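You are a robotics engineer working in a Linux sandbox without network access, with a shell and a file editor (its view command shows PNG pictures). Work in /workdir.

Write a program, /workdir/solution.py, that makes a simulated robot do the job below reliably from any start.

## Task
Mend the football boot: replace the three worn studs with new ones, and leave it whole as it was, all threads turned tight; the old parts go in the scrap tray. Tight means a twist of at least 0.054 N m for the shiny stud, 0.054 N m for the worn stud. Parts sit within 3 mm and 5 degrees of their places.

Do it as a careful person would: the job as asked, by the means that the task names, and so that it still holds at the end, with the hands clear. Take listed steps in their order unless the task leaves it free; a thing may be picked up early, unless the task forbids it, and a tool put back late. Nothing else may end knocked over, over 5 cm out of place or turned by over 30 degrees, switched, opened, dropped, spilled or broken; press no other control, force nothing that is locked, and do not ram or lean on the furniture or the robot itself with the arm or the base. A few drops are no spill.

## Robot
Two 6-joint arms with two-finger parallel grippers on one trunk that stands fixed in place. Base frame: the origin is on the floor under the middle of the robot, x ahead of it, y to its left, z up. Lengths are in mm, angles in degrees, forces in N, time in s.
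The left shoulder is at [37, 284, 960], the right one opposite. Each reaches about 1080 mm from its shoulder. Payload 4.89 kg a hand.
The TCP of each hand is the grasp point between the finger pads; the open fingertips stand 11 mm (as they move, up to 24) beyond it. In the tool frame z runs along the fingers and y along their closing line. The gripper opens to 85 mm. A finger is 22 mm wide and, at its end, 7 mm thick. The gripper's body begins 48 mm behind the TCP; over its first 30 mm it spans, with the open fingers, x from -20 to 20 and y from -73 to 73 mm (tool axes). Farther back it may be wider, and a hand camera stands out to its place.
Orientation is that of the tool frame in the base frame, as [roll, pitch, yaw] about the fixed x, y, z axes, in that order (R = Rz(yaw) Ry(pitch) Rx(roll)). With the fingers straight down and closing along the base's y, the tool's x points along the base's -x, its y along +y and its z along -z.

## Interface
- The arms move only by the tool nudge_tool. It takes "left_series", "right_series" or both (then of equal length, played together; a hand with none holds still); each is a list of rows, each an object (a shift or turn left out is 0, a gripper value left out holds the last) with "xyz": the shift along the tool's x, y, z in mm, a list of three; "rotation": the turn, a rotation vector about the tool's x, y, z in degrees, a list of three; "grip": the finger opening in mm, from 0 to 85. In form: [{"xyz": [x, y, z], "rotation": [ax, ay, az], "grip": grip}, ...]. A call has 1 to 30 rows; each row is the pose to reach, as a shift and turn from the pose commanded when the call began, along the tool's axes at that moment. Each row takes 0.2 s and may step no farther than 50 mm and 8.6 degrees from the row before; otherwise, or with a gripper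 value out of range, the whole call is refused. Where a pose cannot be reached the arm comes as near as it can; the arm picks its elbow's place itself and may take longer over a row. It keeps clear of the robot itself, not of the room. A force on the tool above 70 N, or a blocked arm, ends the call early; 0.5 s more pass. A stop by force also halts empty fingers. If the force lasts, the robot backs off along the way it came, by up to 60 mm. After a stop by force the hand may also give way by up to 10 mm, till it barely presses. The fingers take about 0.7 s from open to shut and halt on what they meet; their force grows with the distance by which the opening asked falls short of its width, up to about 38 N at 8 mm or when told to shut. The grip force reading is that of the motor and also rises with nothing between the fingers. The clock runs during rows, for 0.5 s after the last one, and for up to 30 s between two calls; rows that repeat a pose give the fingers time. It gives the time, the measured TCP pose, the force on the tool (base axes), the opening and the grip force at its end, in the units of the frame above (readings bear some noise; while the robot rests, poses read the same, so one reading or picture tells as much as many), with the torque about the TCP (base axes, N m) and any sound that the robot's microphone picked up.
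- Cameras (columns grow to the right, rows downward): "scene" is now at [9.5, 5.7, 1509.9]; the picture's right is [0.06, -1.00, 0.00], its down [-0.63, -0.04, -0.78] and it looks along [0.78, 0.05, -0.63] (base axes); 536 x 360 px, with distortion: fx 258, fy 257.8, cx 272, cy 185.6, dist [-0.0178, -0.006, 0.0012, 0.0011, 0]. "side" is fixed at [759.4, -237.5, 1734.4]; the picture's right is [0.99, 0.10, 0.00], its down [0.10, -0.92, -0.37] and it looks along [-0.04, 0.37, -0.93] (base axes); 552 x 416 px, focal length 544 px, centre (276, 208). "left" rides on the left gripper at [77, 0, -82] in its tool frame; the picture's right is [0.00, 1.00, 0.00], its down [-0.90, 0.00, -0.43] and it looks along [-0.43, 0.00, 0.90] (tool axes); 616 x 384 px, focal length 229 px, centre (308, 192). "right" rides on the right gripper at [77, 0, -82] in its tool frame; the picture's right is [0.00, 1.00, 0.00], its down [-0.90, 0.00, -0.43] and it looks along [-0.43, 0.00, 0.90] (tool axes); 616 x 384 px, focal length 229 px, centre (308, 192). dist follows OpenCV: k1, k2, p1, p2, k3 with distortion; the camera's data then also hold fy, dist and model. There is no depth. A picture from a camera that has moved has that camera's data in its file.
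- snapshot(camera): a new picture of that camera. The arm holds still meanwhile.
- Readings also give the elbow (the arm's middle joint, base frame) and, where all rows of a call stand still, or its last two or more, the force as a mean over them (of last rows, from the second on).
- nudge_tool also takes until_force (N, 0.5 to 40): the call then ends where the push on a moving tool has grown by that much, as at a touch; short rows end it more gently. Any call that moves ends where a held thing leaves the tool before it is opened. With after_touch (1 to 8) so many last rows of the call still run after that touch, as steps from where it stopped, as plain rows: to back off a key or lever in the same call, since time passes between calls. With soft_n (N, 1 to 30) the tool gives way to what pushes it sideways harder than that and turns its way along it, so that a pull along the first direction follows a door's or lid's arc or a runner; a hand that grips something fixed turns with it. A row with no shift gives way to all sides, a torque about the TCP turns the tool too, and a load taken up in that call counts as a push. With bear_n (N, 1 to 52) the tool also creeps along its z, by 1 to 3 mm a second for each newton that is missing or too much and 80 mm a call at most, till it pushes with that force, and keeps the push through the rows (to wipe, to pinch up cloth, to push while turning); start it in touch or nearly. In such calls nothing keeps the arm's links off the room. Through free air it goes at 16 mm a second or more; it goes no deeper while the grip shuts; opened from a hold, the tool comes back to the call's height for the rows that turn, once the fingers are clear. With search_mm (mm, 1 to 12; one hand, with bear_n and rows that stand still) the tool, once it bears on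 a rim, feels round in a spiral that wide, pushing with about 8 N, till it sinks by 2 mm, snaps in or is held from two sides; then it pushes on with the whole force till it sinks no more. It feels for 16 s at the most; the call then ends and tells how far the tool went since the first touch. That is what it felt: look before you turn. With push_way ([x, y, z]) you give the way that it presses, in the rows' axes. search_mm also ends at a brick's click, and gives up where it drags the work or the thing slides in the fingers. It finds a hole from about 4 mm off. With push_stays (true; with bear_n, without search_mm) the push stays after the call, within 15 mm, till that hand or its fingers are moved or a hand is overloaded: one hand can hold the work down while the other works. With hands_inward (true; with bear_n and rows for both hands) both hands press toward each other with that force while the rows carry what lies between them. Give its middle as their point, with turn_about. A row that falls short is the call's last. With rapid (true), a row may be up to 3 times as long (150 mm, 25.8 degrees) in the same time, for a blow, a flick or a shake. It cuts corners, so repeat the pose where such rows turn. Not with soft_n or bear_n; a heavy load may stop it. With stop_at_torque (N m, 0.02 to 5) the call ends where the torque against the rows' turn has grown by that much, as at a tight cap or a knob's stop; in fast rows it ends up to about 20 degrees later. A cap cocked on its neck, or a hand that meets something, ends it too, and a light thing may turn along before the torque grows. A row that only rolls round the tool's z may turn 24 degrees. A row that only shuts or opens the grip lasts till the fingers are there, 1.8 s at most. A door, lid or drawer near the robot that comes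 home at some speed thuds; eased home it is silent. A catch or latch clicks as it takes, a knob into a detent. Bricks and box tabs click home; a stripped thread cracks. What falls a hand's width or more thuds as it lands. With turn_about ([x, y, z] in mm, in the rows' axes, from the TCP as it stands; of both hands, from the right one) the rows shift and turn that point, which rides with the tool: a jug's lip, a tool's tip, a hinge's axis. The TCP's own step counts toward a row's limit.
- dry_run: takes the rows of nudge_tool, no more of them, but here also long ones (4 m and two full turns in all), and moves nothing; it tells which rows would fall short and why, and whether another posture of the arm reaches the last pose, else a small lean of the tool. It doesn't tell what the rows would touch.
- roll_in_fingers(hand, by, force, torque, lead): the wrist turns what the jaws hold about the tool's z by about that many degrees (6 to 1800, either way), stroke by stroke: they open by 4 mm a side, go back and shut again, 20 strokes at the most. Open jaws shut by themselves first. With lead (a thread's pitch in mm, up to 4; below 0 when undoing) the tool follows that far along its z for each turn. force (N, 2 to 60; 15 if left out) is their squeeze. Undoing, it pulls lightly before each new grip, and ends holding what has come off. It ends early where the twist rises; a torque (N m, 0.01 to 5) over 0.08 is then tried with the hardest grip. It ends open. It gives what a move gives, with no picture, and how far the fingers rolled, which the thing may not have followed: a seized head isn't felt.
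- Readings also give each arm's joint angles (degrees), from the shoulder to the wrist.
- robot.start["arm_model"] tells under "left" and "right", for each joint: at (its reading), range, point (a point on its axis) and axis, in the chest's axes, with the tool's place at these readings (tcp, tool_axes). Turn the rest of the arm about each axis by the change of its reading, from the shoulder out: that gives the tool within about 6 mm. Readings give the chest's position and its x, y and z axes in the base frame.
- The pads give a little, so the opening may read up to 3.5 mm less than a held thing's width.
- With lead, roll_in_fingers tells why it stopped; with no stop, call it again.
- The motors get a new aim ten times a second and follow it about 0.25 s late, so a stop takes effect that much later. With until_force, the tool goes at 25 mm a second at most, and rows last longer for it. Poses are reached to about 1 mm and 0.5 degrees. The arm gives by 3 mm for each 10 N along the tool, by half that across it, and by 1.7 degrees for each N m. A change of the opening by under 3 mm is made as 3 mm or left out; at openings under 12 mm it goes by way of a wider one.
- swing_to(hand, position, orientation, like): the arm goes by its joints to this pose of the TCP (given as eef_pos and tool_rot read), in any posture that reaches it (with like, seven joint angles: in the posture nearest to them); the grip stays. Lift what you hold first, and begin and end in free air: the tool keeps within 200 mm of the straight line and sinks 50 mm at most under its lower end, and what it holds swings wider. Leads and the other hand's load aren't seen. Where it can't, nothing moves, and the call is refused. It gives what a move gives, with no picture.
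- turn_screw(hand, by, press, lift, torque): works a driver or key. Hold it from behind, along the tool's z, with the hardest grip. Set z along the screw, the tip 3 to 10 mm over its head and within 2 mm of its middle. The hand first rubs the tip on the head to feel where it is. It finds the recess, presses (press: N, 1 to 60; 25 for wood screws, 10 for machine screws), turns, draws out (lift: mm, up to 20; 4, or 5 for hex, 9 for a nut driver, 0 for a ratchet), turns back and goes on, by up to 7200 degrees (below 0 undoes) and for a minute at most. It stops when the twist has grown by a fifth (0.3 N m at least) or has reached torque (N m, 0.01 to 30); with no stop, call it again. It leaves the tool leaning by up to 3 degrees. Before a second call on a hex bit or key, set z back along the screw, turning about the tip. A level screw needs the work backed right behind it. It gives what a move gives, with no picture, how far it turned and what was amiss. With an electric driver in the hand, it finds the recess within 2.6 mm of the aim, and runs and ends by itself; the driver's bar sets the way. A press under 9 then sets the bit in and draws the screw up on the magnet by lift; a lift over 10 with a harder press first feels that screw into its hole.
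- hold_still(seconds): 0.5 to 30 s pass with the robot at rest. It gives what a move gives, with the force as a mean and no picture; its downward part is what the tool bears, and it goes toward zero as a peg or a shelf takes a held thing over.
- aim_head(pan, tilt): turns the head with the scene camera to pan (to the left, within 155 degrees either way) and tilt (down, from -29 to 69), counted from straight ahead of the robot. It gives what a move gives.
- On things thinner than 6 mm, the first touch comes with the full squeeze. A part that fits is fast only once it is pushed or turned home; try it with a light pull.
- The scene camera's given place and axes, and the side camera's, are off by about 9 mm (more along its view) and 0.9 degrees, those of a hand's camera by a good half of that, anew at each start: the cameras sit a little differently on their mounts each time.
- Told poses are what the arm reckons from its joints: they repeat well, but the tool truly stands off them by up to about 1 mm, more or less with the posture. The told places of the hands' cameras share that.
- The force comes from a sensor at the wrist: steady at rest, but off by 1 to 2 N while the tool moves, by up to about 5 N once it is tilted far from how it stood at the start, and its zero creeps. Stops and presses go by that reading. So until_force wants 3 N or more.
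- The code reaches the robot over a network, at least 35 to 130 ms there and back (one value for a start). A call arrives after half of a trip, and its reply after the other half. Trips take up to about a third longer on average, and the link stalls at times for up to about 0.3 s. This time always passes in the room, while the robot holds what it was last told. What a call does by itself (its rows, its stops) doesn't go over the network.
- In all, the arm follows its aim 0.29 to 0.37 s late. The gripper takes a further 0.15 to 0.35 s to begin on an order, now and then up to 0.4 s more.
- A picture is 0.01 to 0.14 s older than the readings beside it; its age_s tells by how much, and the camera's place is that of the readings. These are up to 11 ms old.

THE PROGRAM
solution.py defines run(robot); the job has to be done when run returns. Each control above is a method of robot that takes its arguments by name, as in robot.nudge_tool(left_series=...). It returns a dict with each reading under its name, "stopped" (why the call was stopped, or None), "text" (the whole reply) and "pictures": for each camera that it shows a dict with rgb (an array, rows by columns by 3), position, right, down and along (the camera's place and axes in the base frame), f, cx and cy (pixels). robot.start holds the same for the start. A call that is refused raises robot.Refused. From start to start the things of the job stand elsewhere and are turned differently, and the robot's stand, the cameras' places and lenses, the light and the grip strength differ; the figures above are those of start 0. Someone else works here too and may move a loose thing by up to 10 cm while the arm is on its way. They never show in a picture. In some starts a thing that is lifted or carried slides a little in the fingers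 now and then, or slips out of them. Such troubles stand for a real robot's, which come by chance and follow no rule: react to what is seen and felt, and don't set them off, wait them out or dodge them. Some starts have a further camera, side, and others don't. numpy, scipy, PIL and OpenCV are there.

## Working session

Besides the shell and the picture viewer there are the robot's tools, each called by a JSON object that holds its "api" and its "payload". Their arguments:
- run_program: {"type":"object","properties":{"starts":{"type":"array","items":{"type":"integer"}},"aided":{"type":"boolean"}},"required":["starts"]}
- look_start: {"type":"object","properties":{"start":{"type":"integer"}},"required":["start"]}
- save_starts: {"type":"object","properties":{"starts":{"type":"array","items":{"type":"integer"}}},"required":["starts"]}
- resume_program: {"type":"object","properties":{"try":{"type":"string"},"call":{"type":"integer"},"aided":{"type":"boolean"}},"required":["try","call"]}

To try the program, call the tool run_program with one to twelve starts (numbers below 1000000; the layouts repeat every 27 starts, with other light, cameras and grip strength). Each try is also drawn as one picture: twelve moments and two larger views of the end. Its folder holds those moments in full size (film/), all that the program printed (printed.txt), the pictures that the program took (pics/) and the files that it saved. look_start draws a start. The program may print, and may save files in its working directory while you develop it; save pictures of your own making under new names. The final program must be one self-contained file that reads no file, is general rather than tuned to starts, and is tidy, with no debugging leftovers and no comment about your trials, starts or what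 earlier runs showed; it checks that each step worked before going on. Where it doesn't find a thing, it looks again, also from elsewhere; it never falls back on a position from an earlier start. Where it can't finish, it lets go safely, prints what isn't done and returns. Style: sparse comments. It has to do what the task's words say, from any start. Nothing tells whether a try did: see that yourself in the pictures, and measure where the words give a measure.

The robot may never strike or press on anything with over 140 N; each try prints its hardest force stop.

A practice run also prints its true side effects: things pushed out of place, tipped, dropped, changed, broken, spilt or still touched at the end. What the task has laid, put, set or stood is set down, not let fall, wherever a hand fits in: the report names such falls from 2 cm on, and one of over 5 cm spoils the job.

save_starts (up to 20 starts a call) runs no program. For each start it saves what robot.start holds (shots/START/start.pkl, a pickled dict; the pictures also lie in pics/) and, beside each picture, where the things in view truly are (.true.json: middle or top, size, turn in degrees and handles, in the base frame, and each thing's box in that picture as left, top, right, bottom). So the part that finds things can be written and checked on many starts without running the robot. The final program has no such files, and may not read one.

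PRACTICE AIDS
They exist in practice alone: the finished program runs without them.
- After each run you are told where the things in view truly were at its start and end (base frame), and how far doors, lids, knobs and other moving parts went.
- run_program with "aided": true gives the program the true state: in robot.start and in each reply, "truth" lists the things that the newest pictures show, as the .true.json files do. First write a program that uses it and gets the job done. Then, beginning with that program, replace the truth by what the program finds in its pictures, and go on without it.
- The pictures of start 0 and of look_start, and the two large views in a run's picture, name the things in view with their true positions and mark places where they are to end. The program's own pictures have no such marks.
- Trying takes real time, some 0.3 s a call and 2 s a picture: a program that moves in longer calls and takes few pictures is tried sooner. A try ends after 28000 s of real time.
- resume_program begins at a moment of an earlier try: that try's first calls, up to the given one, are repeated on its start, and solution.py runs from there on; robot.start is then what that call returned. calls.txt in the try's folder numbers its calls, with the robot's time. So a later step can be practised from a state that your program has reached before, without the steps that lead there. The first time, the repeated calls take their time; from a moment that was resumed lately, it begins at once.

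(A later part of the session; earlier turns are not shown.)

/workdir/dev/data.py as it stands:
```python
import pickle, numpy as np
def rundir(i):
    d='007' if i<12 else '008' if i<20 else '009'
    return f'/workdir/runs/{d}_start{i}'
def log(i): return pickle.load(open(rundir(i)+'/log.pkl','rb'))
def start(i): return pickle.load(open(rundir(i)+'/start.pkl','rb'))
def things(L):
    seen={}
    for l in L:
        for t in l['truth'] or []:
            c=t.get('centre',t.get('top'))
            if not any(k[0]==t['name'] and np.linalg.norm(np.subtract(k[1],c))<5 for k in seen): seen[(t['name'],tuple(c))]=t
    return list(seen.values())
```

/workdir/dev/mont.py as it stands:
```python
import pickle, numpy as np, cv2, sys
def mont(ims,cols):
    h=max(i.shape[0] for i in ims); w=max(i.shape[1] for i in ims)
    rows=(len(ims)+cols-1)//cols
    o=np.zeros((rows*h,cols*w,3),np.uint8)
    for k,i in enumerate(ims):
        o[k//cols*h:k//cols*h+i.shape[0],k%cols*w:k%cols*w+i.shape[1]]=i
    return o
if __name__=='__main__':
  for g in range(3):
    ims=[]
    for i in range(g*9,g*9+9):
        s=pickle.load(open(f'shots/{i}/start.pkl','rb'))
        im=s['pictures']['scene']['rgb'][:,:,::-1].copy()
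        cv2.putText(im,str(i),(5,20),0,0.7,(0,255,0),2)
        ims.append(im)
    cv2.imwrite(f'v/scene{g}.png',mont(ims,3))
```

```bash
cd /workdir; cat src/d_scene.py
```

```text
# ---------------------------------------------------------------- the bench

def tinted(rgb, name):
    low, high = {"sole": ((4, 110, 90), (13, 255, 255)), "tray": ((-8, 130, 30), (3, 255, 255)),
                 "mat": ((100, 65, 30), (120, 255, 255)), "rack": ((14, 85, 90), (26, 200, 255))}[name]
    hsv = cv2.cvtColor(rgb, cv2.COLOR_RGB2HSV).astype(int)
    hsv[..., 0] -= 180 * (hsv[..., 0] > 160)
    return np.all((hsv >= low) & (hsv <= high), -1)


def disc(radius):
    return cv2.getStructuringElement(cv2.MORPH_ELLIPSE, (2 * radius + 1,) * 2)


def outlines(mask, opening=1, closing=3):
    """The outlines of a mask's patches, the largest first."""
    mask = cv2.morphologyEx(mask.astype(np.uint8), cv2.MORPH_OPEN, disc(opening))
    mask = cv2.morphologyEx(mask, cv2.MORPH_CLOSE, disc(closing))
    found = cv2.findContours(mask, cv2.RETR_EXTERNAL, cv2.CHAIN_APPROX_NONE)[0]
    return [c[:, 0] for c in sorted(found, key=cv2.contourArea, reverse=True) if len(c) > 12]


def peaks(values, spacing, least):
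    """The (x, y) cells of the local maxima, the highest first."""
    found = np.argwhere((values == cv2.dilate(values, disc(spacing))) & (values > least))
    return found[np.argsort(-values[tuple(found.T)])][:, ::-1]


def best_apart(studs, gap):
    """Of fits that lie close together, keeps the best."""
    studs = sorted(studs, key=lambda stud: -stud.score)
    middles = [stud.at(stud.shape.middle) for stud in studs]
    return [stud for k, stud in enumerate(studs) if all(length(middles[k] - other) > gap for other in middles[:k])]


class Socket:
    """A threaded hole in the sole. Its state is "worn", "empty", "started" or "sound"."""

    def __init__(self, stud):
        self.place, self.flat = stud.place, bearing(stud.axes[:, 0])
        self.state = "worn" if stud.shape is WORN else "sound"
        self.mended = self.state == "worn"
        self.turns_in = 360 * THREAD / PITCH

    def rise(self):
        return max(THREAD - self.turns_in * PITCH / 360, 0.0)

    def stud(self):
        return Thing(WORN if self.state == "worn" else NEW, self.place + self.rise() * UP, turn(UP, self.flat))


class Bench:
    """What stands on the table, as a plan in millimetre cells, and how much room it leaves."""
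    CELLS = 700
    SIZES = {"plate": (220, 120, 15), "rack": (140, 50, 20), "tray": (120, 90, 25)}
    BOSS, TRAY_FLOOR, LAST = 4.0, 4.0, 160.0

    def __init__(self, middle):
        self.corner = np.round(middle[:2]) - self.CELLS / 2
        self.boss, self.mat = middle[2], middle[2] - self.LAST
        self.blocks, self.boxes = {}, {}
        self.sole = self.mat_area = None
        self.sockets, self.loose = [], []

    def plan(self, view, image, z, cell=1):
        """An image of a view laid onto the level plane at z."""
        lens = np.array([[view.focal[0], 0, view.centre[0]], [0, view.focal[1], view.centre[1]], [0, 0, 1]])
        to_view = lens @ view.axes.T @ np.column_stack([[cell, 0, 0], [0, cell, 0], np.r_[self.corner, z] - view.place])
        count = self.CELLS // cell
        laid = cv2.warpPerspective(image, to_view, (count, count), flags=cv2.INTER_LINEAR | cv2.WARP_INVERSE_MAP)
        laid[np.add.outer(to_view[2, 1] * np.arange(count), to_view[2, 0] * np.arange(count)) + to_view[2, 2] < 20] = 0
        return laid

    def unhidden(self, view, z):
        """The pixels in which neither the fingers nor the boot hide the level z."""
        free = view.open_area().astype(np.uint8) * 255
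        if self.sole is not None and z < self.boss - 30:
            boot = np.vstack([self.sole[::8] + UP * rise for rise in (15, -75)])
            boot = boot[(boot - view.place) @ view.axes[:, 2] > 10]
            if len(boot):
                cv2.fillConvexPoly(free, cv2.convexHull(view.pixels(boot).astype(np.int32)), 0)
        return free

    def seeing(self, views, point, most):
        return [v for v in views_of(views, point, len(views))
                if self.unhidden(v, point[2])[tuple(np.rint(v.pixels(point)).astype(int)[::-1])]][:most]

    def mosaic(self, views, z):
        """The level z from above, as the median of the views, and how many of them see each cell."""
        seen = np.array([self.plan(v, self.unhidden(v, z), z) == 255 for v in views])
        stack = np.array([self.plan(v, v.rgb, z) for v in views])
        stack[~seen] = 255
        count = seen.sum(0)
        return np.take_along_axis(np.sort(stack, 0), (np.maximum(count - 1, 0) // 2)[None, ..., None], 0)[0], count

    # -- room

    def cells(self, points):
        return np.clip(np.rint(points[..., :2] - self.corner).astype(np.int32), 0, self.CELLS - 1)

    def area(self, shapes):
        mask = np.zeros((self.CELLS,) * 2, np.uint8)
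        for points in shapes:
            cv2.fillPoly(mask, [np.rint((np.asarray(points)[:, :2] - self.corner) * 8).astype(np.int32)], 1, shift=3)
        return mask

    def block(self, name, mask, top):
        """Enters something solid that reaches from the table up to a height."""
        self.blocks.pop(name, None)
        if mask.any():
            outside, inside = (cv2.distanceTransform(m.astype(np.uint8), cv2.DIST_L2, 5) for m in (mask == 0, mask > 0))
            self.blocks[name] = (np.minimum(outside, 999) - np.clip(inside - 1, 0, 999), np.float32(top))

    def room(self, points, skip=()):
        """How far points are from the nearest solid thing, up to 60 mm; the table is not counted."""
        cells, heights = self.cells(points).reshape(-1, 2), points[..., 2].astype(np.float32).ravel()
        index, least = cells[:, 1] * self.CELLS + cells[:, 0], np.full(len(heights), 60, np.float32)
        for name, (distance, top) in self.blocks.items():
            if name not in skip:
                low = np.flatnonzero(heights < top + 60)
                beside, above = distance.ravel()[index[low]], heights[low] - top
                apart = np.where((beside > 0) & (above > 0), np.sqrt(beside ** 2 + above ** 2), np.maximum(beside, above))
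                least[low] = np.minimum(least[low], apart)
        return least.reshape(points.shape[:-1])

    def footprint(self, name):
        return self.area([self.boxes[name].at(oblong(*self.SIZES[name]))] if name in self.boxes else [])

    def enter(self, without=None):
        """Enters all that is known as blocks, but for the stud or socket that is to be worked on."""
        for name, size in self.SIZES.items():
            mask = self.footprint(name)
            self.block(name, mask - cv2.erode(mask, disc(7)) if name == "tray" else mask, self.mat + size[2])
        self.block("boot", self.area([self.sole]), self.boss - self.BOSS)
        others = [s for s in self.sockets if s is not without]
        self.block("bosses", self.area([s.place + ring(10.5, 0, 12) for s in others]), self.boss)
        for state, top in (("worn", WORN.height), ("sound", NEW.height), ("started", NEW.height + THREAD)):
            self.block(state, self.area([s.place + ring(9.3, 0, 12) for s in others if s.state == state]), self.boss + top)
        self.blocks = {name: block for name, block in self.blocks.items() if not name.startswith("loose")}
        for k, stud in enumerate(s for s in self.loose if s is not without):
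            hull = stud.at(stud.shape.hull)
            self.block("loose %d" % k, self.area([cv2.convexHull(hull[:, :2].astype(np.float32))[:, 0]]), hull[:, 2].max())

    def supports(self):
        """The levels on which a stud may lie, by name, each with its area."""
        levels = {name: (self.mat + rise, cv2.erode(self.footprint(name), disc(rim)) > 0) for name, rise, rim in
                  (("plate", self.SIZES["plate"][2], 1), ("rack", self.SIZES["rack"][2], 1), ("tray", self.TRAY_FLOOR, 8))}
        taken = sum(self.footprint(name) for name in self.SIZES) + (self.blocks.get("clutter", [1])[0] <= 0)
        around = cv2.distanceTransform(1 - self.mat_area, cv2.DIST_L2, 5) < 110
        levels["table"] = (self.mat, around & (cv2.dilate(taken.astype(np.uint8), disc(4)) == 0))
        studs = self.area([s.place + ring(15, 0, 12) for s in self.sockets if s.state != "empty"])
        levels["boot"] = (self.boss - self.BOSS, self.area([self.sole]) > studs)
        return levels

    # -- the boot

    def find_sole(self, views):
        """Takes the height at which the views agree best on the sole's outline."""
        masks = []
        for v in views:
            orange = tinted(cv2.blur(v.rgb, (3, 3)), "sole")
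            masks.append(np.dstack([orange & v.open_area(), ~orange & v.open_area()]).astype(np.float32))

        def discord(z):
            votes = sum(self.plan(v, m, z, 3) for v, m in zip(views, masks))
            return np.sum(votes[..., 0] * votes[..., 1]) / max(np.sum(votes[..., 0] ** 2), 1)

        z = self.boss - self.BOSS
        if not self.sockets:
            z = min(z + np.arange(-90, 91, 10.0), key=discord)
            z = min(z + np.arange(-8, 9, 2.0), key=discord) + 3
        self.boss = z + self.BOSS
        picture, count = self.mosaic(views, z)
        for outline in outlines(tinted(picture, "sole") & (count >= 2), 2, 12):
            wide, long = sorted(cv2.minAreaRect(outline)[1])
            if 200 < long < 340 and 70 < wide < 130:
                return np.column_stack([outline + self.corner, np.full(len(outline), z)])
        raise Trouble("the boot is not to be seen")

    def boot_frame(self, sole=None):
        """The middle of the sole, and axes whose x runs along it."""
        sole = self.sole if sole is None else sole
        m = cv2.moments(sole[:, :2].astype(np.float32))
        yaw = np.degrees(np.arctan2(2 * m["mu11"], m["mu20"] - m["mu02"]) / 2)
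        return np.array([m["m10"] / m["m00"], m["m01"] / m["m00"], self.boss]), turn(UP, yaw)

    def find_sockets(self, views):
        self.sole = self.find_sole(views)
        inside, found = cv2.erode(self.area([self.sole]), disc(7)), []
        for shape in (NEW, WORN):
            z = self.boss + shape.height - 1
            seen = [self.plan(v, self.unhidden(v, z), z) == 255 for v in views]
            like = sum(self.plan(v, np.maximum(v.likeness(shape.shiny), 0), z) * free for v, free in zip(views, seen))
            like = cv2.GaussianBlur(like / (np.sum(seen, 0) + 0.5), (0, 0), 3.0)
            for x, y in peaks((like - cv2.GaussianBlur(like, (0, 0), 8.0)) * inside, 10, 0.1)[:10]:
                rough = np.r_[self.corner + (x, y), self.boss]
                near = views_of(views, rough, 8)
                found += [fit_standing_stud(near, rough, shape)] if len(near) > 1 else []
        studs = best_apart([stud for stud in found if stud.score > 0.55], 20)
        if sum(stud.shape is WORN for stud in studs) != WORN_STUDS:
            raise Trouble("the worn studs are not all to be seen")
        self.sockets = [Socket(stud) for stud in studs]
        self.boss = float(np.median([s.place[2] for s in self.sockets]))
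        self.sole[:, 2] = self.boss - self.BOSS
        for socket in self.sockets:
            socket.place[2] = self.boss

    def shift_boot(self, old, new, turned):
        self.sole = new + (self.sole - old) @ turned.T
        for socket in self.sockets:
            socket.place, socket.flat = new + turned @ (socket.place - old), socket.flat + bearing(turned[:, 0])
        self.boxes["plate"] = self.boxes["plate"].seen_from(old, np.eye(3)).carried_by(new, turned)

    def track_boot(self, views, about, reach=4):
        """Follows a small shift of the boot by the studs that stand in it."""
        studs = [s.stud() for s in self.sockets if s.state in ("worn", "sound")]
        members = [(stud.seen_from(about, np.eye(3)), views_of(views, stud.at(stud.shape.middle), 3)) for stud in studs]
        group = Group([member for member in members if member[1]])
        if len(group.members) < 2:
            return False
        place = group.search(views, about + grid(*[range(-reach, reach + 1, 2)] * 2, [0]), np.eye(3), 1.5)
        fit = group.fit(views, place, np.eye(3), [0.8, 0.8, 0, 0, 0, reach / 8], count=96)
        print("   track %d %.2f" % (len(group.members), fit.score), (fit.place - about)[:2].round(1), round(bearing(fit.axes[:, 0]), 1))  #D
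        if fit.score < 0.35:
            raise Trouble("the boot is not where it was")
        self.shift_boot(about, fit.place, fit.axes)
        return True

    def find_boot_again(self, views):
        (old, old_axes), (new, new_axes) = self.boot_frame(), self.boot_frame(self.find_sole(views))
        yaw = (bearing(new_axes[:, 0]) - bearing(old_axes[:, 0]) + 90) % 180 - 90
        if length(new - old) > 6 or abs(yaw) > 3:
            self.shift_boot(old, new, turn(UP, yaw))
        self.track_boot(views, self.boot_frame()[0], 10)

    def find_plate(self, views):
        """Finds the base plate of the last, and by it the height of the mat."""
        middle, axes = self.boot_frame()
        shape, near = box_shape(self.SIZES["plate"]), views_of(views, middle - self.LAST * UP, 10)
        places = middle + grid(range(-45, 46, 3), range(-6, 7, 3), range(-200, -119, 3)) @ axes.T
        self.boxes["plate"] = shape.fit(near, shape.search(near, places, axes, 1.5), axes, [2, 2, 2, 0, 0, 1.2], count=240)
        self.mat = self.boxes["plate"].place[2]

    # -- the things around it

    def find_box(self, views, name):
        size, fits = self.SIZES[name], []
        picture, count = self.mosaic(views, self.mat + size[2] - 2)
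        for outline in outlines(tinted(picture, name) & (count > 0), 2, 3):
            middle, sides, yaw = cv2.minAreaRect(outline)
            misfit = np.abs(np.sort(sides)[::-1] - size[:2]).max()
            box = Thing(box_shape(size), np.r_[self.corner + middle, self.mat], turn(UP, yaw + 90 * (sides[0] < sides[1])))
            if misfit < 16 and name == "rack":
                near = self.seeing(views, box.place + size[2] * UP, 6)
                if len(near) > 1:
                    fits.append(box.shape.fit(near, box.place, box.axes, [2, 2, 1.5, 0, 0, 1.5], count=240))
            elif misfit < 16:
                box.score = 1 - misfit / 40
                fits.append(box)
        best = max((f for f in fits if f.score > 0.6), key=lambda f: f.score, default=None)
        if best:
            self.boxes[name] = best
        return best

    def box_stays(self, views, name):
        """Whether the box's colour is still where the box was, as far as the views show that place."""
        picture, count = self.mosaic(views, self.mat + self.SIZES[name][2] - 1)
        mask = self.footprint(name)
        if name == "tray":
            mask -= cv2.erode(mask, disc(12))
        inner = (mask > 0) & (cv2.erode(self.footprint(name), disc(4)) > 0) & (count > 0)
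        print("   stays", name, inner.sum(), round(tinted(picture, name)[inner].mean(), 2) if inner.any() else "")  #D
        return inner.sum() < 500 or tinted(picture, name)[inner].mean() > 0.8

    def find_clutter(self, views):
        """Whatever is neither mat nor table counts as 45 mm high at its edge, and twice that farther in."""
        picture, count = self.mosaic(views, self.mat)
        patches = [o for o in outlines(tinted(picture, "mat") & (count > 0), 2, 3) if cv2.contourArea(o) > 8000]
        if not patches:
            raise Trouble("the mat is not to be seen")
        self.mat_area = self.area([cv2.convexHull(np.vstack(patches))[:, 0] + self.corner])
        known = self.mat_area | cv2.dilate(self.footprint("tray") | self.footprint("rack"), disc(6))
        beyond = (cv2.dilate(known, disc(4)) == 0) & (count > 0)
        shade = np.log(cv2.blur(picture, (3, 3)) + 8.0)
        shade -= np.median(shade[beyond & (cv2.dilate(self.mat_area, disc(25)) > 0)], 0)
        other = beyond & ((np.ptp(shade, axis=2) > 0.3) | (shade.mean(2) < -0.9))
        clutter = self.area([o + self.corner for o in outlines(other, 3, 5) if cv2.contourArea(o) > 700])
        self.block("clutter", clutter, self.mat + 45)
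        self.block("tall clutter", cv2.erode(clutter, disc(24)), self.mat + 90)

    def stud_spots(self, views, names):
        """Places, the likeliest first, around which the views show a ring of edges of a stud's size."""
        y, x = np.mgrid[-15:16, -15:16]
        far, around = np.hypot(x, y), np.arctan2(y, x)
        arcs = [np.exp(-((far - 8.3) / 2.0) ** 2 / 2 + 6 * np.cos(around - k * np.pi / 4)) for k in range(8)]
        spots, levels = [], self.supports()
        for name in names or levels:
            z, area = levels[name]
            total = count = 0.0
            for view in views:
                seen = cv2.erode(self.plan(view, self.unhidden(view, z), z + 9), disc(3)) == 255
                total, count = total + edge_field(self.plan(view, view.rgb, z + 9)) * seen[..., None], count + seen
            edges = (total / (count[..., None] + 0.7)).astype(np.float32)
            sectors = np.sort([sum(cv2.filter2D(edges[..., k], -1, arc * wave(2 * around) / arc.sum())
                                   for k, wave in enumerate((np.cos, np.sin))) for arc in arcs], 0)
            value = sectors[1:5].mean(0) * area
            spots += [(value[y, x], np.r_[self.corner + (x, y), z], name) for x, y in peaks(value, 9, 0.04)]
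        return [spot[1:] for spot in sorted(spots, key=lambda spot: -spot[0])]

    def loose_stud(self, views, spot, support):
        near = self.seeing(views, spot + 8 * UP, 5)
        shapes = (NEW, WORN) if any(s.mended and s.state != "worn" for s in self.sockets) else (NEW,)
        if len(near) < 2 or max(fit_loose_stud(near, spot, shape, False).score for shape in shapes) < 0.33:
            return None
        stud = max((fit_loose_stud(near, spot, shape) for shape in shapes), key=lambda f: f.score)
        stud.support, stud.middle, stud.tries = support, stud.at(stud.shape.middle), 0
        return stud if stud.score > 0.45 else None

    def find_loose(self, views, supports=None, most=14):
        found = []
        for spot, support in self.stud_spots(views, supports)[:most]:
            if all(length(spot + 8 * UP - stud.middle) > 13 or stud.score < 0.6 for stud in found):
                found += filter(None, [self.loose_stud(views, spot, support)])
        return best_apart(found, 13)
```

```bash
cd /workdir; cat src/e_plan.py; cat dev/lib.py 2>/dev/null || cat lib.py
```

```text
# ---------------------------------------------------------------- planning

NARROW, HOVER = 28.0, 30.0      # the fingers' usual opening, and the height from which they come down


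def leaning_hands(yaws, leans):
    """Hand orientations: each yaw with each lean toward each side."""
    yaw, lean, way = np.vstack([grid(yaws, [lean], range(0, 360, 30) if lean else [0]) for lean in leans]).T
    return turn(heading(way), lean) @ hand_axes(yaw)


def placed(local, P, R):
    return P[:, None].astype(np.float32) + local.astype(np.float32) @ R.transpose(0, 2, 1).astype(np.float32)


def lowest(R, opening):
    """The height of the hand's lowest point over the TCP."""
    balls = hand_balls(opening, 60)
    return (R[:, 2] @ balls[:, :3].T - balls[:, 3]).min(1)


def runs(good):
    """For each place in a ring of flags, how many in a row are set from there on."""
    twice = np.r_[good, good, False]
    return np.array([min(np.argmin(twice[k:]), len(good)) for k in range(len(good))])


class Planner:
    """Chooses poses and ways that an arm reaches and that keep off the things on the bench."""

    def __init__(self, bench, arm):
        self.bench, self.arm = bench, arm

    def clearance(self, P, R, opening, spacing=11, skip=(), held=None, table=True):
        balls = hand_balls(round(opening), spacing)
        if held:
            balls = np.vstack([balls, np.c_[held.at(held.shape.hull), np.zeros(len(held.shape.hull))]])
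        least = []
        for k in range(0, len(P), 500):
            points = placed(balls[:, :3], P[k:k + 500], R[k:k + 500])
            room = self.bench.room(points, skip)
            room = np.minimum(room, points[..., 2] - self.bench.mat) if table else room
            links = self.bench.room(self.arm.posture(P[k:k + 500], R[k:k + 500])[2], skip)
            least.append(np.minimum((room - balls[:, 3]).min(1), np.where(links < 60, links - 56, 60).min(1)))
        return np.concatenate(least) if least else np.zeros(0)

    def route(self, goal, opening):
        """Straight legs from where the hand is to a pose."""
        arm, bench = self.arm, self.bench
        room = lambda P, R: self.clearance(P, R, opening, held=arm.held)

        def free(a, b):
            P, R = arm.line(a, b, 10, 4)
            gaps = room(np.vstack([a[0], P]), np.vstack([a[1][None], R]))
            return arm.reaches(P, R, 2)[2:].all() and gaps.min() >= min(12, gaps[0] - 1.5, gaps[-1] - 1.5)

        def stations(p, R):
            middle, axes = bench.boot_frame()
            aside = axes[:, 1] * np.sign((p - middle) @ axes[:, 1])
            inward = heading(bearing(arm.base - p))
            P = np.array([p - back * R[:, 2] + away * aside + pull * inward
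                          for back, away in ((0, 0), (50, 0), (30, 50)) for pull in (0, 70, 150)])
            P = np.unique([np.maximum(P, [-9999, -9999, z]) for z in (bench.mat + 110, bench.boss + 60, bench.boss + 110)], axis=0)
            P = P.reshape(-1, 3)
            axes = np.broadcast_to(R, (len(P), 3, 3))
            return [(p, R)] + [(q, R) for q in P[arm.reaches(P, axes) & (room(P, axes) > 14)] if length(q - p) > 15]

        start = (arm.p, arm.R)
        if free(start, goal):
            return [goal]
        outs, ins = stations(*start), stations(*goal)
        leaves = functools.lru_cache(None)(lambda i: i == 0 or free(start, outs[i]))
        arrives = functools.lru_cache(None)(lambda j: j == 0 or free(ins[j], goal))
        way = lambda i, j: length(np.diff([start[0], outs[i][0], ins[j][0], goal[0]], axis=0)).sum()
        for i, j in sorted(itertools.product(range(len(outs)), range(len(ins))), key=lambda pair: way(*pair)):
            if leaves(i) and arrives(j) and free(outs[i], ins[j]):
                return [outs[i]] * (i > 0) + [ins[j]] + [goal] * (j > 0)
        raise Trouble("the %s hand finds no free way" % arm.side)

    def viewpoint(self, target, distance, opening, side=None, yaw=None, taken=()):
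        """A pose whose camera sees the target: from a given side if it can, and unlike the sides taken."""
        arm = self.arm
        R = leaning_hands(range(0, 360, 20), (0, 12, 24, 36))
        sides = R @ [np.sin(np.radians(12)), 0, -np.cos(np.radians(12))]
        cost = 0.04 * np.abs(arm.posture(target, R)[0][:, 3] - arm.posture(arm.p, arm.R)[0][3])
        cost += 0.3 * between(sides, UP) if side is None else between(sides, unit(side))
        cost += 0 if yaw is None else 0.3 * angle_between(R, hand_axes(yaw))
        cost -= np.min([np.minimum(between(sides, other), 38) for other in taken], 0) if len(taken) else 0
        for far in distance * np.array([1, 1.2, 1.45]):
            P = target + far * sides - R @ [77, 0, -82]
            along = np.arange(16, far, 8)
            sight = self.bench.room(target + sides[:, None] * along[:, None], ("anywhere",)) - np.minimum(0.35 * along - 5, 12)
            good = np.flatnonzero(arm.reaches(P, R, 20) & (sight.min(1) > 0))
            good = good[self.clearance(P[good], R[good], opening, 22, held=arm.held) > 20]
            if len(good):
                best = good[cost[good].argmin()]
                return (P[best], R[best]), sides[best]
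        return None, None

    def strokes(self, socket):
        """How to turn a stud from above: (sweep, lowest yaw, the hand's pose at yaw 0 from the stud's foot)."""
        plans, yaws = [], np.arange(0, 360, 4)
        for lean in (0, 8, -8, 14, -14, 20, -20, 26, -26):
            tipped = hand_axes(0, lean)
            corner = np.array([11.0 * np.sign(lean), 0, fingertip(FLATS)])
            p = 2.0 * UP - 6.5 * np.sign(lean) * heading(0) - tipped @ corner
            P, R = socket.place + turn(UP, yaws) @ p, turn(UP, yaws) @ tipped
            good = self.arm.reaches(P + THREAD * UP, R, 14) & self.arm.reaches(P + HOVER * UP, R, 5)
            good &= self.clearance(P, R, NARROW, 5.5, ("boot",)) > 2
            sweeps = 4 * (runs(good) - 1)
            if sweeps.max() >= 68:
                plans.append((min(sweeps.max(), 300) - 3 * abs(lean), (sweeps.max(), yaws[sweeps.argmax()], (p, tipped))))
        return max(plans, key=lambda plan: plan[0], default=(0, None))

    def insertion(self, held, socket):
        """The hand's pose in which a held stud stands on the socket, and how far it can turn from there."""
        yaws = np.arange(360, 0, -5)
        R = turn(UP, yaws) @ held.axes.T
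        P = socket.place + THREAD * UP - R @ held.place
        room = np.minimum(self.clearance(P, R, NARROW, 5.5), 7) - 1.5
        room[~(self.arm.reaches(P, R, 14) & self.arm.reaches(P + HOVER * UP, R, 6))] = -1
        camera_high = 2 * (R[0, 2, 0] > 0)
        plans = [(np.roll(room, -k)[:count + 1].min(), count, k) for count in (7, 9, 12) for k in range(len(yaws))]
        plans = [(least + count / 3 + camera_high - np.abs(self.arm.posture(P[k], R[k])[0][2]) / 60, count, k)
                 for least, count, k in plans if least > 0]
        if not plans:
            return None
        merit, count, k = max(plans)
        return merit, (P[k], R[k]), 5 * count

    def grasps(self, stud, straight):
        """Grasps that reach down to what a loose stud lies on, the best first: (merit, place, axes, opening).

        Straight ones close square on the hexagon and leave the thread free to go into a socket."""
        axis, hull = stud.axes[:, 2], stud.at(stud.shape.hull) - stud.middle
        square = bearing(stud.axes[:, 1]) + np.arange(0, 360, 60) if abs(axis[2]) > 0.95 else bearing(axis) + np.array([0, 180])
        if straight:
            R, shifts = hand_axes(*grid(square, range(-36, 37, 3)).T), np.arange(-9, 9.1, 1.0)
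        else:
            R, shifts = leaning_hands(square[0] + np.arange(0, 360, 15), (0, 8, 16, 26, 38)), np.arange(-6, 6.1, 3.0)
        R = R[self.arm.reaches(stud.middle - 16 * R[:, :, 2], R, 8)]
        shift, R = np.tile(shifts, len(R)), np.repeat(R, len(shifts), 0)
        local = hull @ R
        low, high = local[..., 1].min(1), local[..., 1].max(1)
        touching = [np.exp(-np.abs(local[..., 1] - end[:, None]) / 0.4) for end in (low, high)]
        contacts = [np.einsum("nk,nkd->nd", w, local) / w.sum(1, keepdims=True) for w in touching]
        offset = np.c_[(contacts[0][:, 0] + contacts[1][:, 0]) / 2 + shift, (low + high) / 2, 0 * shift]
        found = []
        for opening in (25, 28, 31, 34):
            gap = (opening - high + low) / 2
            P = stud.middle + np.einsum("nij,nj->ni", R, offset)
            depth = (stud.level + 1 - P[:, 2] - lowest(R, opening)) / R[:, 2, 2]
            P += depth[:, None] * R[:, :, 2]
            tip = depth + fingertip(opening)
            cover = np.min([np.minimum(tip - c[:, 2], 11 - np.abs(c[:, 0] - offset[:, 0])) for c in contacts], 0)
            skew = between(unit(contacts[1] - contacts[0]), [0, 1, 0])
            merit = np.minimum(cover, 4.5) + 0.8 * np.minimum(gap, 4.5) - skew / 8 - between(R[:, :, 2], -UP) / 25
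            good = (gap > 2.4) & (gap < 6.5) & (cover > (0.6 if straight else 2)) & (skew < 25)
            if straight:
                corners = placed(grid((-11, 11), [0], [fingertip(FLATS)]), P, R)
                good &= (((corners - stud.place) @ axis).min(1) > -2.4) & (between(R[:, :, 2], -axis) < 79)
            good = np.flatnonzero(good & self.arm.reaches(P + HOVER * UP, R, 5) & self.arm.reaches(P, R))
            skip = (stud.support,) if stud.support != "tray" else ()
            for spacing, most in ((11, 150), (4, 150)):
                room = np.min([self.clearance(P[good] + step, R[good], wide, spacing, skip, table=False) for step, wide in
                               ((0, opening), (-HOVER * R[good, :, 2], opening), (HOVER * UP, FLATS + 4))], 0)
                rated = merit[good] + 1.3 * np.minimum(room, 5)
                order = [k for k in np.argsort(-rated) if room[k] > 1.2][:most]
                good, rated = good[order], rated[order]
            found += [(value, P[k], R[k], opening) for value, k in zip(rated, good)]
        return sorted(found, key=lambda grasp: -grasp[0])

    def setting_down(self, spots, lying):
        """The pose in which the held stud touches down at one of the spots; lying, its tip points back at the arm."""
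        arm, held, opening = self.arm, self.arm.held, round(self.arm.width + 9)
        R = leaning_hands(range(0, 360, 15), (0, 10, 20, 32, 45))
        under = (R[:, 2] @ held.at(held.shape.hull).T).min(1)
        fall = np.maximum(under - lowest(R, opening), 0)
        axis = R @ held.axes[:, 2]
        cost = 1.5 * fall + between(R[:, :, 2], -UP) / 10 + np.abs(arm.posture(spots[0], R)[0][:, 3]) / 60
        if lying:
            cost += np.abs(between(axis, UP) - 90) / 4 + np.abs((bearing(axis) - bearing(arm.base - spots[0]) + 180) % 360 - 180) / 8
        best = None
        for spot in spots:
            P = spot - (R @ held.at(held.shape.middle)) * [1, 1, 0] + (fall - under)[:, None] * UP
            good = np.flatnonzero((fall < 10) & arm.reaches(P, R) & arm.reaches(P + (HOVER + 10) * UP, R, 5))
            good = good[np.argsort(cost[good])[:400]]
            room = np.min([self.clearance(P[good] + rise * UP, R[good], opening, 7, held=held, table=False) for rise in (0, HOVER + 10)], 0)
            for k, gap in zip(good[room > 3], room[room > 3]):
                if best is None or cost[k] - min(gap, 12) < best[0]:
                    best = (cost[k] - min(gap, 12), (P[k], R[k]))
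import sys, glob, pickle, time
sys.path.insert(0,'/workdir/dev')
import data
from mont import mont
for _f in sorted(glob.glob('/workdir/src/*.py')): exec(compile(open(_f).read(),_f,'exec'))
np.set_printoptions(precision=2,suppress=True,linewidth=170)
class FakeRobot:
    def __init__(s,st): s.start=st
def logged_views(L,st,side='right',arm=None):
    arm=arm or Arm(FakeRobot(st),side); out=[]
    for l in L:
        if l['cam']!=side: continue
        arm.read(l['state']); v=View(l['pic'],arm); v.truth=l['truth']; v.tag=l['tag']; out.append(v)
    return arm,out
def load(i,cal=True):
    L=data.log(i); st=data.start(i); arm,V=logged_views(L,st)
    if cal:
        arm.lens=pickle.load(open('/workdir/dev/lens.pkl','rb'))[i]
        for v in V: v.aim(arm.lens)
    return arm,V,data.things(L),st
def bench(i):
    arm,V,T,st=load(i)
    b=np.array([t for t in T if t['name']=='football boot'][0]['centre']); b[2]=870
    B=Bench(b+[20,-15,0]); B.find_sockets(V); B.find_plate(V)
    if B.find_box(V,'rack'): B.mat=B.boxes['rack'].place[2]
    B.find_box(V,'tray'); B.find_clutter(V); B.enter()
    return arm,V,T,B,st
def overlay(v,th,size=22,z=6,centre=None,draw=True):
    c=v.pixels(th.at(th.shape.middle) if centre is None else centre); x0,y0=np.rint(c).astype(int)-size
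    M=np.array([[z,0,-x0*z+(z-1)/2],[0,z,-y0*z+(z-1)/2]],float)
    im=cv2.warpAffine(np.ascontiguousarray(v.rgb[:,:,::-1]),M,(2*size*z,)*2,flags=cv2.INTER_CUBIC)
    if draw:
        s=th.shape; eye=(v.place-th.place)@th.axes
        a,b=(f@eye>np.sum(f*s.place,1) for f in (s.left,s.right)); sh=np.where(s.smooth,a^b,a|b)
        if s.hider: sh&=~s.hider(s.place,eye[None].astype(np.float32))[0]
        for p in v.pixels(th.at(s.place[sh])): cv2.circle(im,tuple(np.rint(M@[*p,1]).astype(int)),1,(0,255,0),-1)
    return im
def label(im,t): cv2.putText(im,t,(2,14),0,0.45,(0,255,255),1); return im
def save_bench(B,fn):
    d=dict(B.__dict__); d['boxes']={k:(b.place,b.axes) for k,b in B.boxes.items()}
    d['sockets']=[s.__dict__ for s in B.sockets]; d['loose']=[{**s.__dict__,'shape':s.shape is NEW} for s in B.loose]
    d['blocks']={k:v for k,v in B.blocks.items() if 'clutter' in k}
    pickle.dump(d,open(fn,'wb'))
def load_bench(fn):
    d=pickle.load(open(fn,'rb')); B=Bench.__new__(Bench); B.__dict__.update(d)
    B.boxes={k:Thing(box_shape(B.SIZES[k]),*v) for k,v in d['boxes'].items()}
    def mk(c,x):
        o=c.__new__(c); o.__dict__.update(x); return o
    B.sockets=[mk(Socket,s) for s in d['sockets']]; B.loose=[mk(Thing,{**s,'shape':NEW if s['shape'] else WORN}) for s in d['loose']]
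    B.enter(); return B
```

```bash
cd /workdir; cat dev/t_p.py; echo ------; cat dev/t_b.py; echo -----; cat dev/t_plan.py; echo ----; cat dev/hooks.py; echo -----; cat dev/e5.py; echo ----; cat dev/data.py
```

```text
from lib import *
for i in map(int,sys.argv[1:]):
    B=load_bench('benches/%d.pkl'%i); st=data.start(i); arms=[Arm(FakeRobot(st),s) for s in('left','right')]
    B.loose=[s for s in B.loose if length(s.middle-B.boxes['rack'].place)<130 and s.support!='plate']
    t=time.time(); out=[]
    for s in sorted(B.sockets,key=lambda s:s.place[0]):
        if s.state=='worn':
            B.enter(s)
            for a in arms:
                m,pl=Planner(B,a).strokes(s)
                out.append('%s:%s'%(a.side[0],'%d/%d'%(pl[0],between(pl[2][1][:,2],-UP)+.5) if pl else '-'))
            out.append('|')
    print(i,*out,'%.1fs'%(time.time()-t))
    for s in B.sockets:
        if s.state=='worn': s.state='empty'
    for stud in B.loose:
        out=[]; t=time.time()
        for a in arms[::-1]:
            P=Planner(B,a); B.enter(stud)
            g=P.grasps(stud,True); e=P.grasps(stud,False)
            o=a.side[0]+' ex '+('%.1f l%d o%d'%(e[0][0],between(e[0][2][:,2],-UP),e[0][3]) if e else '-')
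            if g:
                held=stud.seen_from(*g[0][1:3]); o+=' st %.1f th%d cam%+d'%(g[0][0],between(g[0][2][:,2],-stud.axes[:,2]),np.sign(held.axes[0,2]))
                for s in sorted(B.sockets,key=lambda s:s.place[0]):
                    if s.state=='empty':
                        B.enter(s); r=P.insertion(held,s); o+=' %.1f/%d'%(r[0],r[2]) if r else ' -'
            out.append(o.ljust(62))
        print('   ',np.round(stud.middle).astype(int),'t%3d'%between(stud.axes[:,2],UP),*out,'%.1fs'%(time.time()-t),flush=True)
------
from lib import *
for i in map(int,sys.argv[1:]):
    t=time.time(); arm,V,T,B,st=bench(i); t1=time.time()
    B.loose=B.find_loose(V)
    tr=np.array([tt['centre'] for tt in T if tt['name']=='shiny stud' and tt['centre'][2]<850])
    so=np.array([tt['centre'] for tt in T if 'stud' in tt['name'] and tt['centre'][2]>850])
    err=np.array([(s.place-so[length(so-s.place).argmin()])[:2] for s in B.sockets])
    print(i,len(B.sockets),'sock',err.mean(0),'%.1f'%length(err-err.mean(0)).max(),'boss %.1f mat %.1f'%(B.boss,B.mat),list(B.boxes),*['[%s %.2f e%.1f]'%(s.support,s.score,length(tr-s.at([0,0,7])).min()) for s in B.loose],'%.0f %.0f'%(t1-t,time.time()-t1),flush=True)
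    save_bench(B,'/workdir/dev/benches/%d.pkl'%i)
-----
from lib import *
ims=[]
for i in map(int,sys.argv[1:]):
    B=load_bench('benches/%d.pkl'%i); c,ax=B.boot_frame(); z=2.2
    im=np.full((int(190*z),int(270*z),3),255,np.uint8)
    f=lambda P:np.rint((((np.asarray(P)-c)@ax)[:,:2]*[1,-1]+[135,-25])*z).astype(np.int32)
    ys,xs=np.nonzero(B.blocks['clutter'][0]<=0); q=f(np.c_[xs+B.corner[0],ys+B.corner[1],0*xs])
    for x,y in q: cv2.circle(im,(int(x),int(y)),2,(200,200,200),-1)
    for n,col in (('plate',(90,90,90)),('rack',(60,150,220))): cv2.fillPoly(im,[f(B.boxes[n].at(oblong(*B.SIZES[n])))],col)
    cv2.polylines(im,[f(B.sole)],True,(0,80,255),1)
    for s in B.loose:
        h=s.at(NEW.hull)
        for part in (h[:28],np.vstack([h[28:],s.at(ring(2.3,0,8))])): cv2.fillPoly(im,[cv2.convexHull(f(part))],(255,0,0))
        cv2.putText(im,'%d'%between(s.axes[:,2],UP),tuple(f([s.middle])[0]+[-10,4]),0,0.4,(255,255,255),1)
    cv2.putText(im,str(i),(3,20),0,0.7,(0,0,255),2); cv2.rectangle(im,(0,0),im.shape[1::-1],0,2); ims.append(im)
cv2.imwrite('/workdir/v/m.png',mont(ims,3))
----

import pickle, time
LOG=[]
class Spy:
    def __init__(s, robot): s.r=robot; s.start=robot.start; s.Refused=robot.Refused; s.last=robot.start; s.tag=''
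    def __getattr__(s, name):
        f=getattr(s.r,name)
        def g(**k):
            o=f(**k)
            if name=='snapshot':
                c=k['camera']; pic=dict(o['pictures'][c])
                LOG.append(dict(tag=s.tag,cam=c,pic=pic,truth=o.get('truth'),state={a:b for a,b in s.last.items() if a not in('pictures','truth','arm_model')}))
            elif name!='dry_run': s.last=o
            return o
        return g
def dump(robot):
    pickle.dump(LOG,open('log.pkl','wb'))
    pickle.dump({k:v for k,v in robot.start.items()},open('start.pkl','wb'))
def brief(a):
    o=a.reply
    std=('time','left_','right_','chest','head pan','right joints','left joints')
    extra=[l for l in o['text'].split('\n') if not l.startswith(std)]
    return ' t=%s %s %s F%s T%s w%s g%s %s'%(o.get('time'),a.at,o[a.side+'_tool_rot'],a.force,a.torque,a.width,o[a.side+'_finger_force'],' | '.join(extra)[:150])
def studs(o):
    return [(t['name'][0],t['centre'],t['yaw'],t['tilt']) for t in o['truth'] if 'stud' in t['name'] and 'rack' not in t['name']]
-----

def find_sole(view, z):
    hsv = cv2.cvtColor(cv2.blur(view.rgb, (3, 3)), cv2.COLOR_RGB2HSV)
    mask = cv2.inRange(hsv, (5, 150, 100), (12, 255, 255))
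    mask = cv2.morphologyEx(mask, cv2.MORPH_OPEN, np.ones((3, 3), np.uint8))
    best = None
    for c in cv2.findContours(mask, cv2.RETR_EXTERNAL, cv2.CHAIN_APPROX_NONE)[0]:
        if len(c) < 40: continue
        o = view.on_plane(c[:, 0], z)[:, :2].astype(np.float32)
        m = cv2.moments(o)
        if best is None or m['m00'] > best[0]:
            best = (m['m00'], np.array([m['m10'] / m['m00'], m['m01'] / m['m00'], z]), np.degrees(0.5 * np.arctan2(2 * m['mu11'], m['mu20'] - m['mu02'])))
    return best

def view_pose(target, D, R):
    local = np.array([77., 0, -82]) + D * np.array([-np.sin(np.radians(10)), 0, np.cos(np.radians(10))])
    return target - R @ local, R

def run(robot):
    robot = Spy(robot); t0=time.time()
    L, Rr = Arm(robot, 'left'), Arm(robot, 'right')
    area, c, yaw = find_sole(View(robot.start['pictures']['scene']), 898)
    print(area, c, yaw)
    def go(a, pose):
        a.sync(); print(a.play(a.line((a.p, a.R), pose) + [pose]) or '', end=''); a.sync()
    park = lambda a: (a.base * [1, .9, 0] + [420, 0, 1150], hand_axes(0))
    go(L, park(L))
    def calib(a):
        hd = bearing(c - a.base)
        for az, lean, spin in [(0, 35, 0), (-50, 30, 10), (-30, 18, 60), (0, 25, 120), (10,15,60), (50, 30, -10), (30, 18, -60), (0, 25, -120)]:
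            for more in range(0, 30, 4):
                pose = view_pose(c, 280, hand_axes(hd + az, lean + more) @ turn(UP, spin))
                if a.reaches(*pose): break
            else:
                print('no', az, lean, spin); continue
            go(a, pose); robot.tag = 'cal'; a.look()
    calib(Rr)
    B = turn(UP, yaw)
    a = Rr
    rack = c + B @ [0, -115, -150]
    for off, az, lean, spin in [((0, 0), 0, 5, 0), ((70, 0), 0, 5, 0), ((-60, 0), 0, 0, 0), ((0, 0), 90, 15, 0), ((0, 20), 0, 0, 120), ((40, -20), 0, 0, -100), ((0,0),0,30,0)]:
        for more in range(0, 30, 4):
            R = turn(heading(bearing(rack - a.base) - 90), more) @ hand_axes(yaw + az, lean) @ turn(UP, spin)
            p, R = view_pose(rack + B @ [*off, 0], 280, R)
            p = p - R[:, 2] * max(0, (950 - p[2]) / -R[2, 2])
            if a.reaches(p, R): break
        go(a, (p, R)); robot.tag = 'rack'; a.look()
    go(a, (a.p + [-100, 0, 100], a.R))
    if abs(c[1] - 15) < 25 and robot.start['left_eef_pos'][0] > 521 and robot.start['left_eef_pos'][0] < 522:
        for w in (85, 30):
          for sp in (0, 90):
            go(a, (np.array([520, -80, 1000.]), hand_axes(sp))); a.set_grip(w)
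            go(L, (np.array([520, 120, 1040.]), hand_axes(-90, 65))); robot.tag = 'hand'; L.look()
    print('wall', time.time() - t0, robot.last['time'])
    dump(robot)
----
import pickle, numpy as np
def rundir(i):
    d='007' if i<12 else '008' if i<20 else '009'
    return f'/workdir/runs/{d}_start{i}'
def log(i): return pickle.load(open(rundir(i)+'/log.pkl','rb'))
def start(i): return pickle.load(open(rundir(i)+'/start.pkl','rb'))
def things(L):
    seen={}
    for l in L:
        for t in l['truth'] or []:
            c=t.get('centre',t.get('top'))
            if not any(k[0]==t['name'] and np.linalg.norm(np.subtract(k[1],c))<5 for k in seen): seen[(t['name'],tuple(c))]=t
    return list(seen.values())
```

```bash
cd /workdir; cat dev/e8.py; echo ------; cat dev/e7.py; ls runs | tail -30; ls v | tail -40
```

```text
def run(robot):
    robot = Spy(robot); a = Arm(robot,'right')
    def tr():
        a.look(); return [s[1:] for s in studs(LOG[-1]) if s[0]=='w'][:1]
    def short(): return '%s %s F%s T%s w%s %s'%(a.at,a.reply['right_tool_rot'],a.force,a.torque,a.width,' | '.join(l for l in a.reply['text'].split('\n') if not l.startswith(('time','left_','right_','chest','head pan','right joints','left joints')))[:60])
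    R0=hand_axes(169.3); tip=np.array([716.2,-5.8,902.]); L=934.6-902
    a.set_grip(10)
    for dx,tilt in [(0,0),(3,0),(4,0),(5,0),(6.5,0),(0,5),(0,10),(0,15),(0,22)]:
        R=turn([0,1,0],tilt)@R0
        def pose(h,az=0):
            Q=turn(UP,az)@R
            return (tip+[dx,0,h]-Q[:,2]*L,Q)
        a.play(a.line((a.p,a.R),pose(6))+[pose(6)]*2)
        st=a.play([pose(6-i) for i in range(1,10)],until_force=4); a.rest(0.6)
        h=(a.at+a.axes[:,2]*L-tip)[2]
        print('---',dx,tilt,'h %.1f'%h,bool(st),short(),tr())
        a.play([pose(h-0.5,-5*i) for i in range(1,9)]); a.rest(.6); print('   turned',short(),tr())
        a.play([pose(h+1,-40),pose(h+2,-40)]); a.rest(.6); print('   pulled',short(),tr())
        a.play([pose(h,-40)]+[pose(h,-40+5*i) for i in range(1,13)]); 
        st=a.play([pose(h+i,20) for i in range(1,9)],until_force=6); print('   lifted',bool(st),short(),tr())
        if st: break
        a.play([pose(8,20-5*i) for i in range(1,5)])
    dump(robot)
------

def run(robot):
    robot = Spy(robot); a = Arm(robot,'right')
    def tr(tag):
        a.look(); print(tag,'   ',[s for s in studs(LOG[-1]) if s[1][2]>880])
    def pose(az,z,xy): return (np.array([*xy,z]), hand_axes(az))
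    az=106.6; xy=a.p[:2].copy(); z=a.p[2]
    a.set_grip(0); a.rest(1); print(brief(a))
    for i in range(1,8):
        a.play([pose(az-1.5*i,z,xy)]); t1=a.torque[2]; a.rest(1.0)
        print(i,t1,brief(a))
    a.set_grip(26); tr('end')
    for xy,sgn,z in [((831,-14),-1,927.8),((716,35),-1,927.8),((831,44),1,927.8)]:
        up=(a.p+[0,0,35],a.R); a.play(a.line((a.p,a.R),up))
        a.play(a.line(up,pose(0,z+35,xy))+[pose(0,z,xy)]*2)
        a.set_grip(10); a.rest(1); print('grip',brief(a))
        for i in range(1,4 if sgn<0 else 9):
            a.play([pose(sgn*(1.5 if sgn<0 else 4)*i,z,xy)]); t1=a.torque[2]; a.rest(1.0); print(i,t1,brief(a))
        a.set_grip(26); tr('end')
    dump(robot)
007_start1
007_start10
007_start11
007_start2
007_start3
007_start4
007_start5
007_start6
007_start7
007_start8
007_start9
008_start12
008_start13
008_start14
008_start15
008_start16
008_start17
008_start18
008_start19
009_start20
009_start21
009_start22
009_start23
009_start24
009_start25
009_start26
010_start0
011_start0
012_start0
013_start0
m.png
m2.png
scene0.png
scene1.png
scene2.png
side0.png
side1.png
side2.png
```

View /workdir/start0/pics/000_side.png

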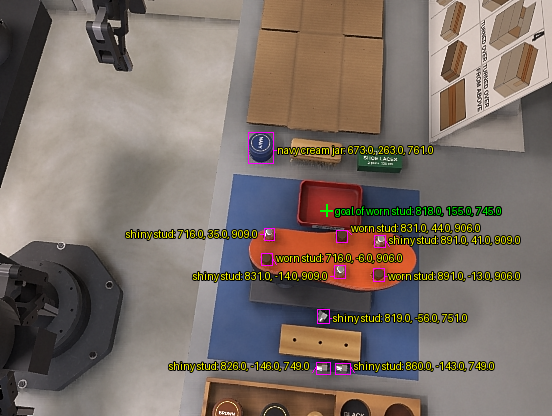

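```bash
cd /workdir/dev; python t_plan.py 0 1 2 5 11 12 13 14 16 17 19 21; cp ../v/m.png ../v/m2.png; python t_plan.py 25 26 3 4 6 7 8 9 10 15 18 20
```

```text
(no output)
```

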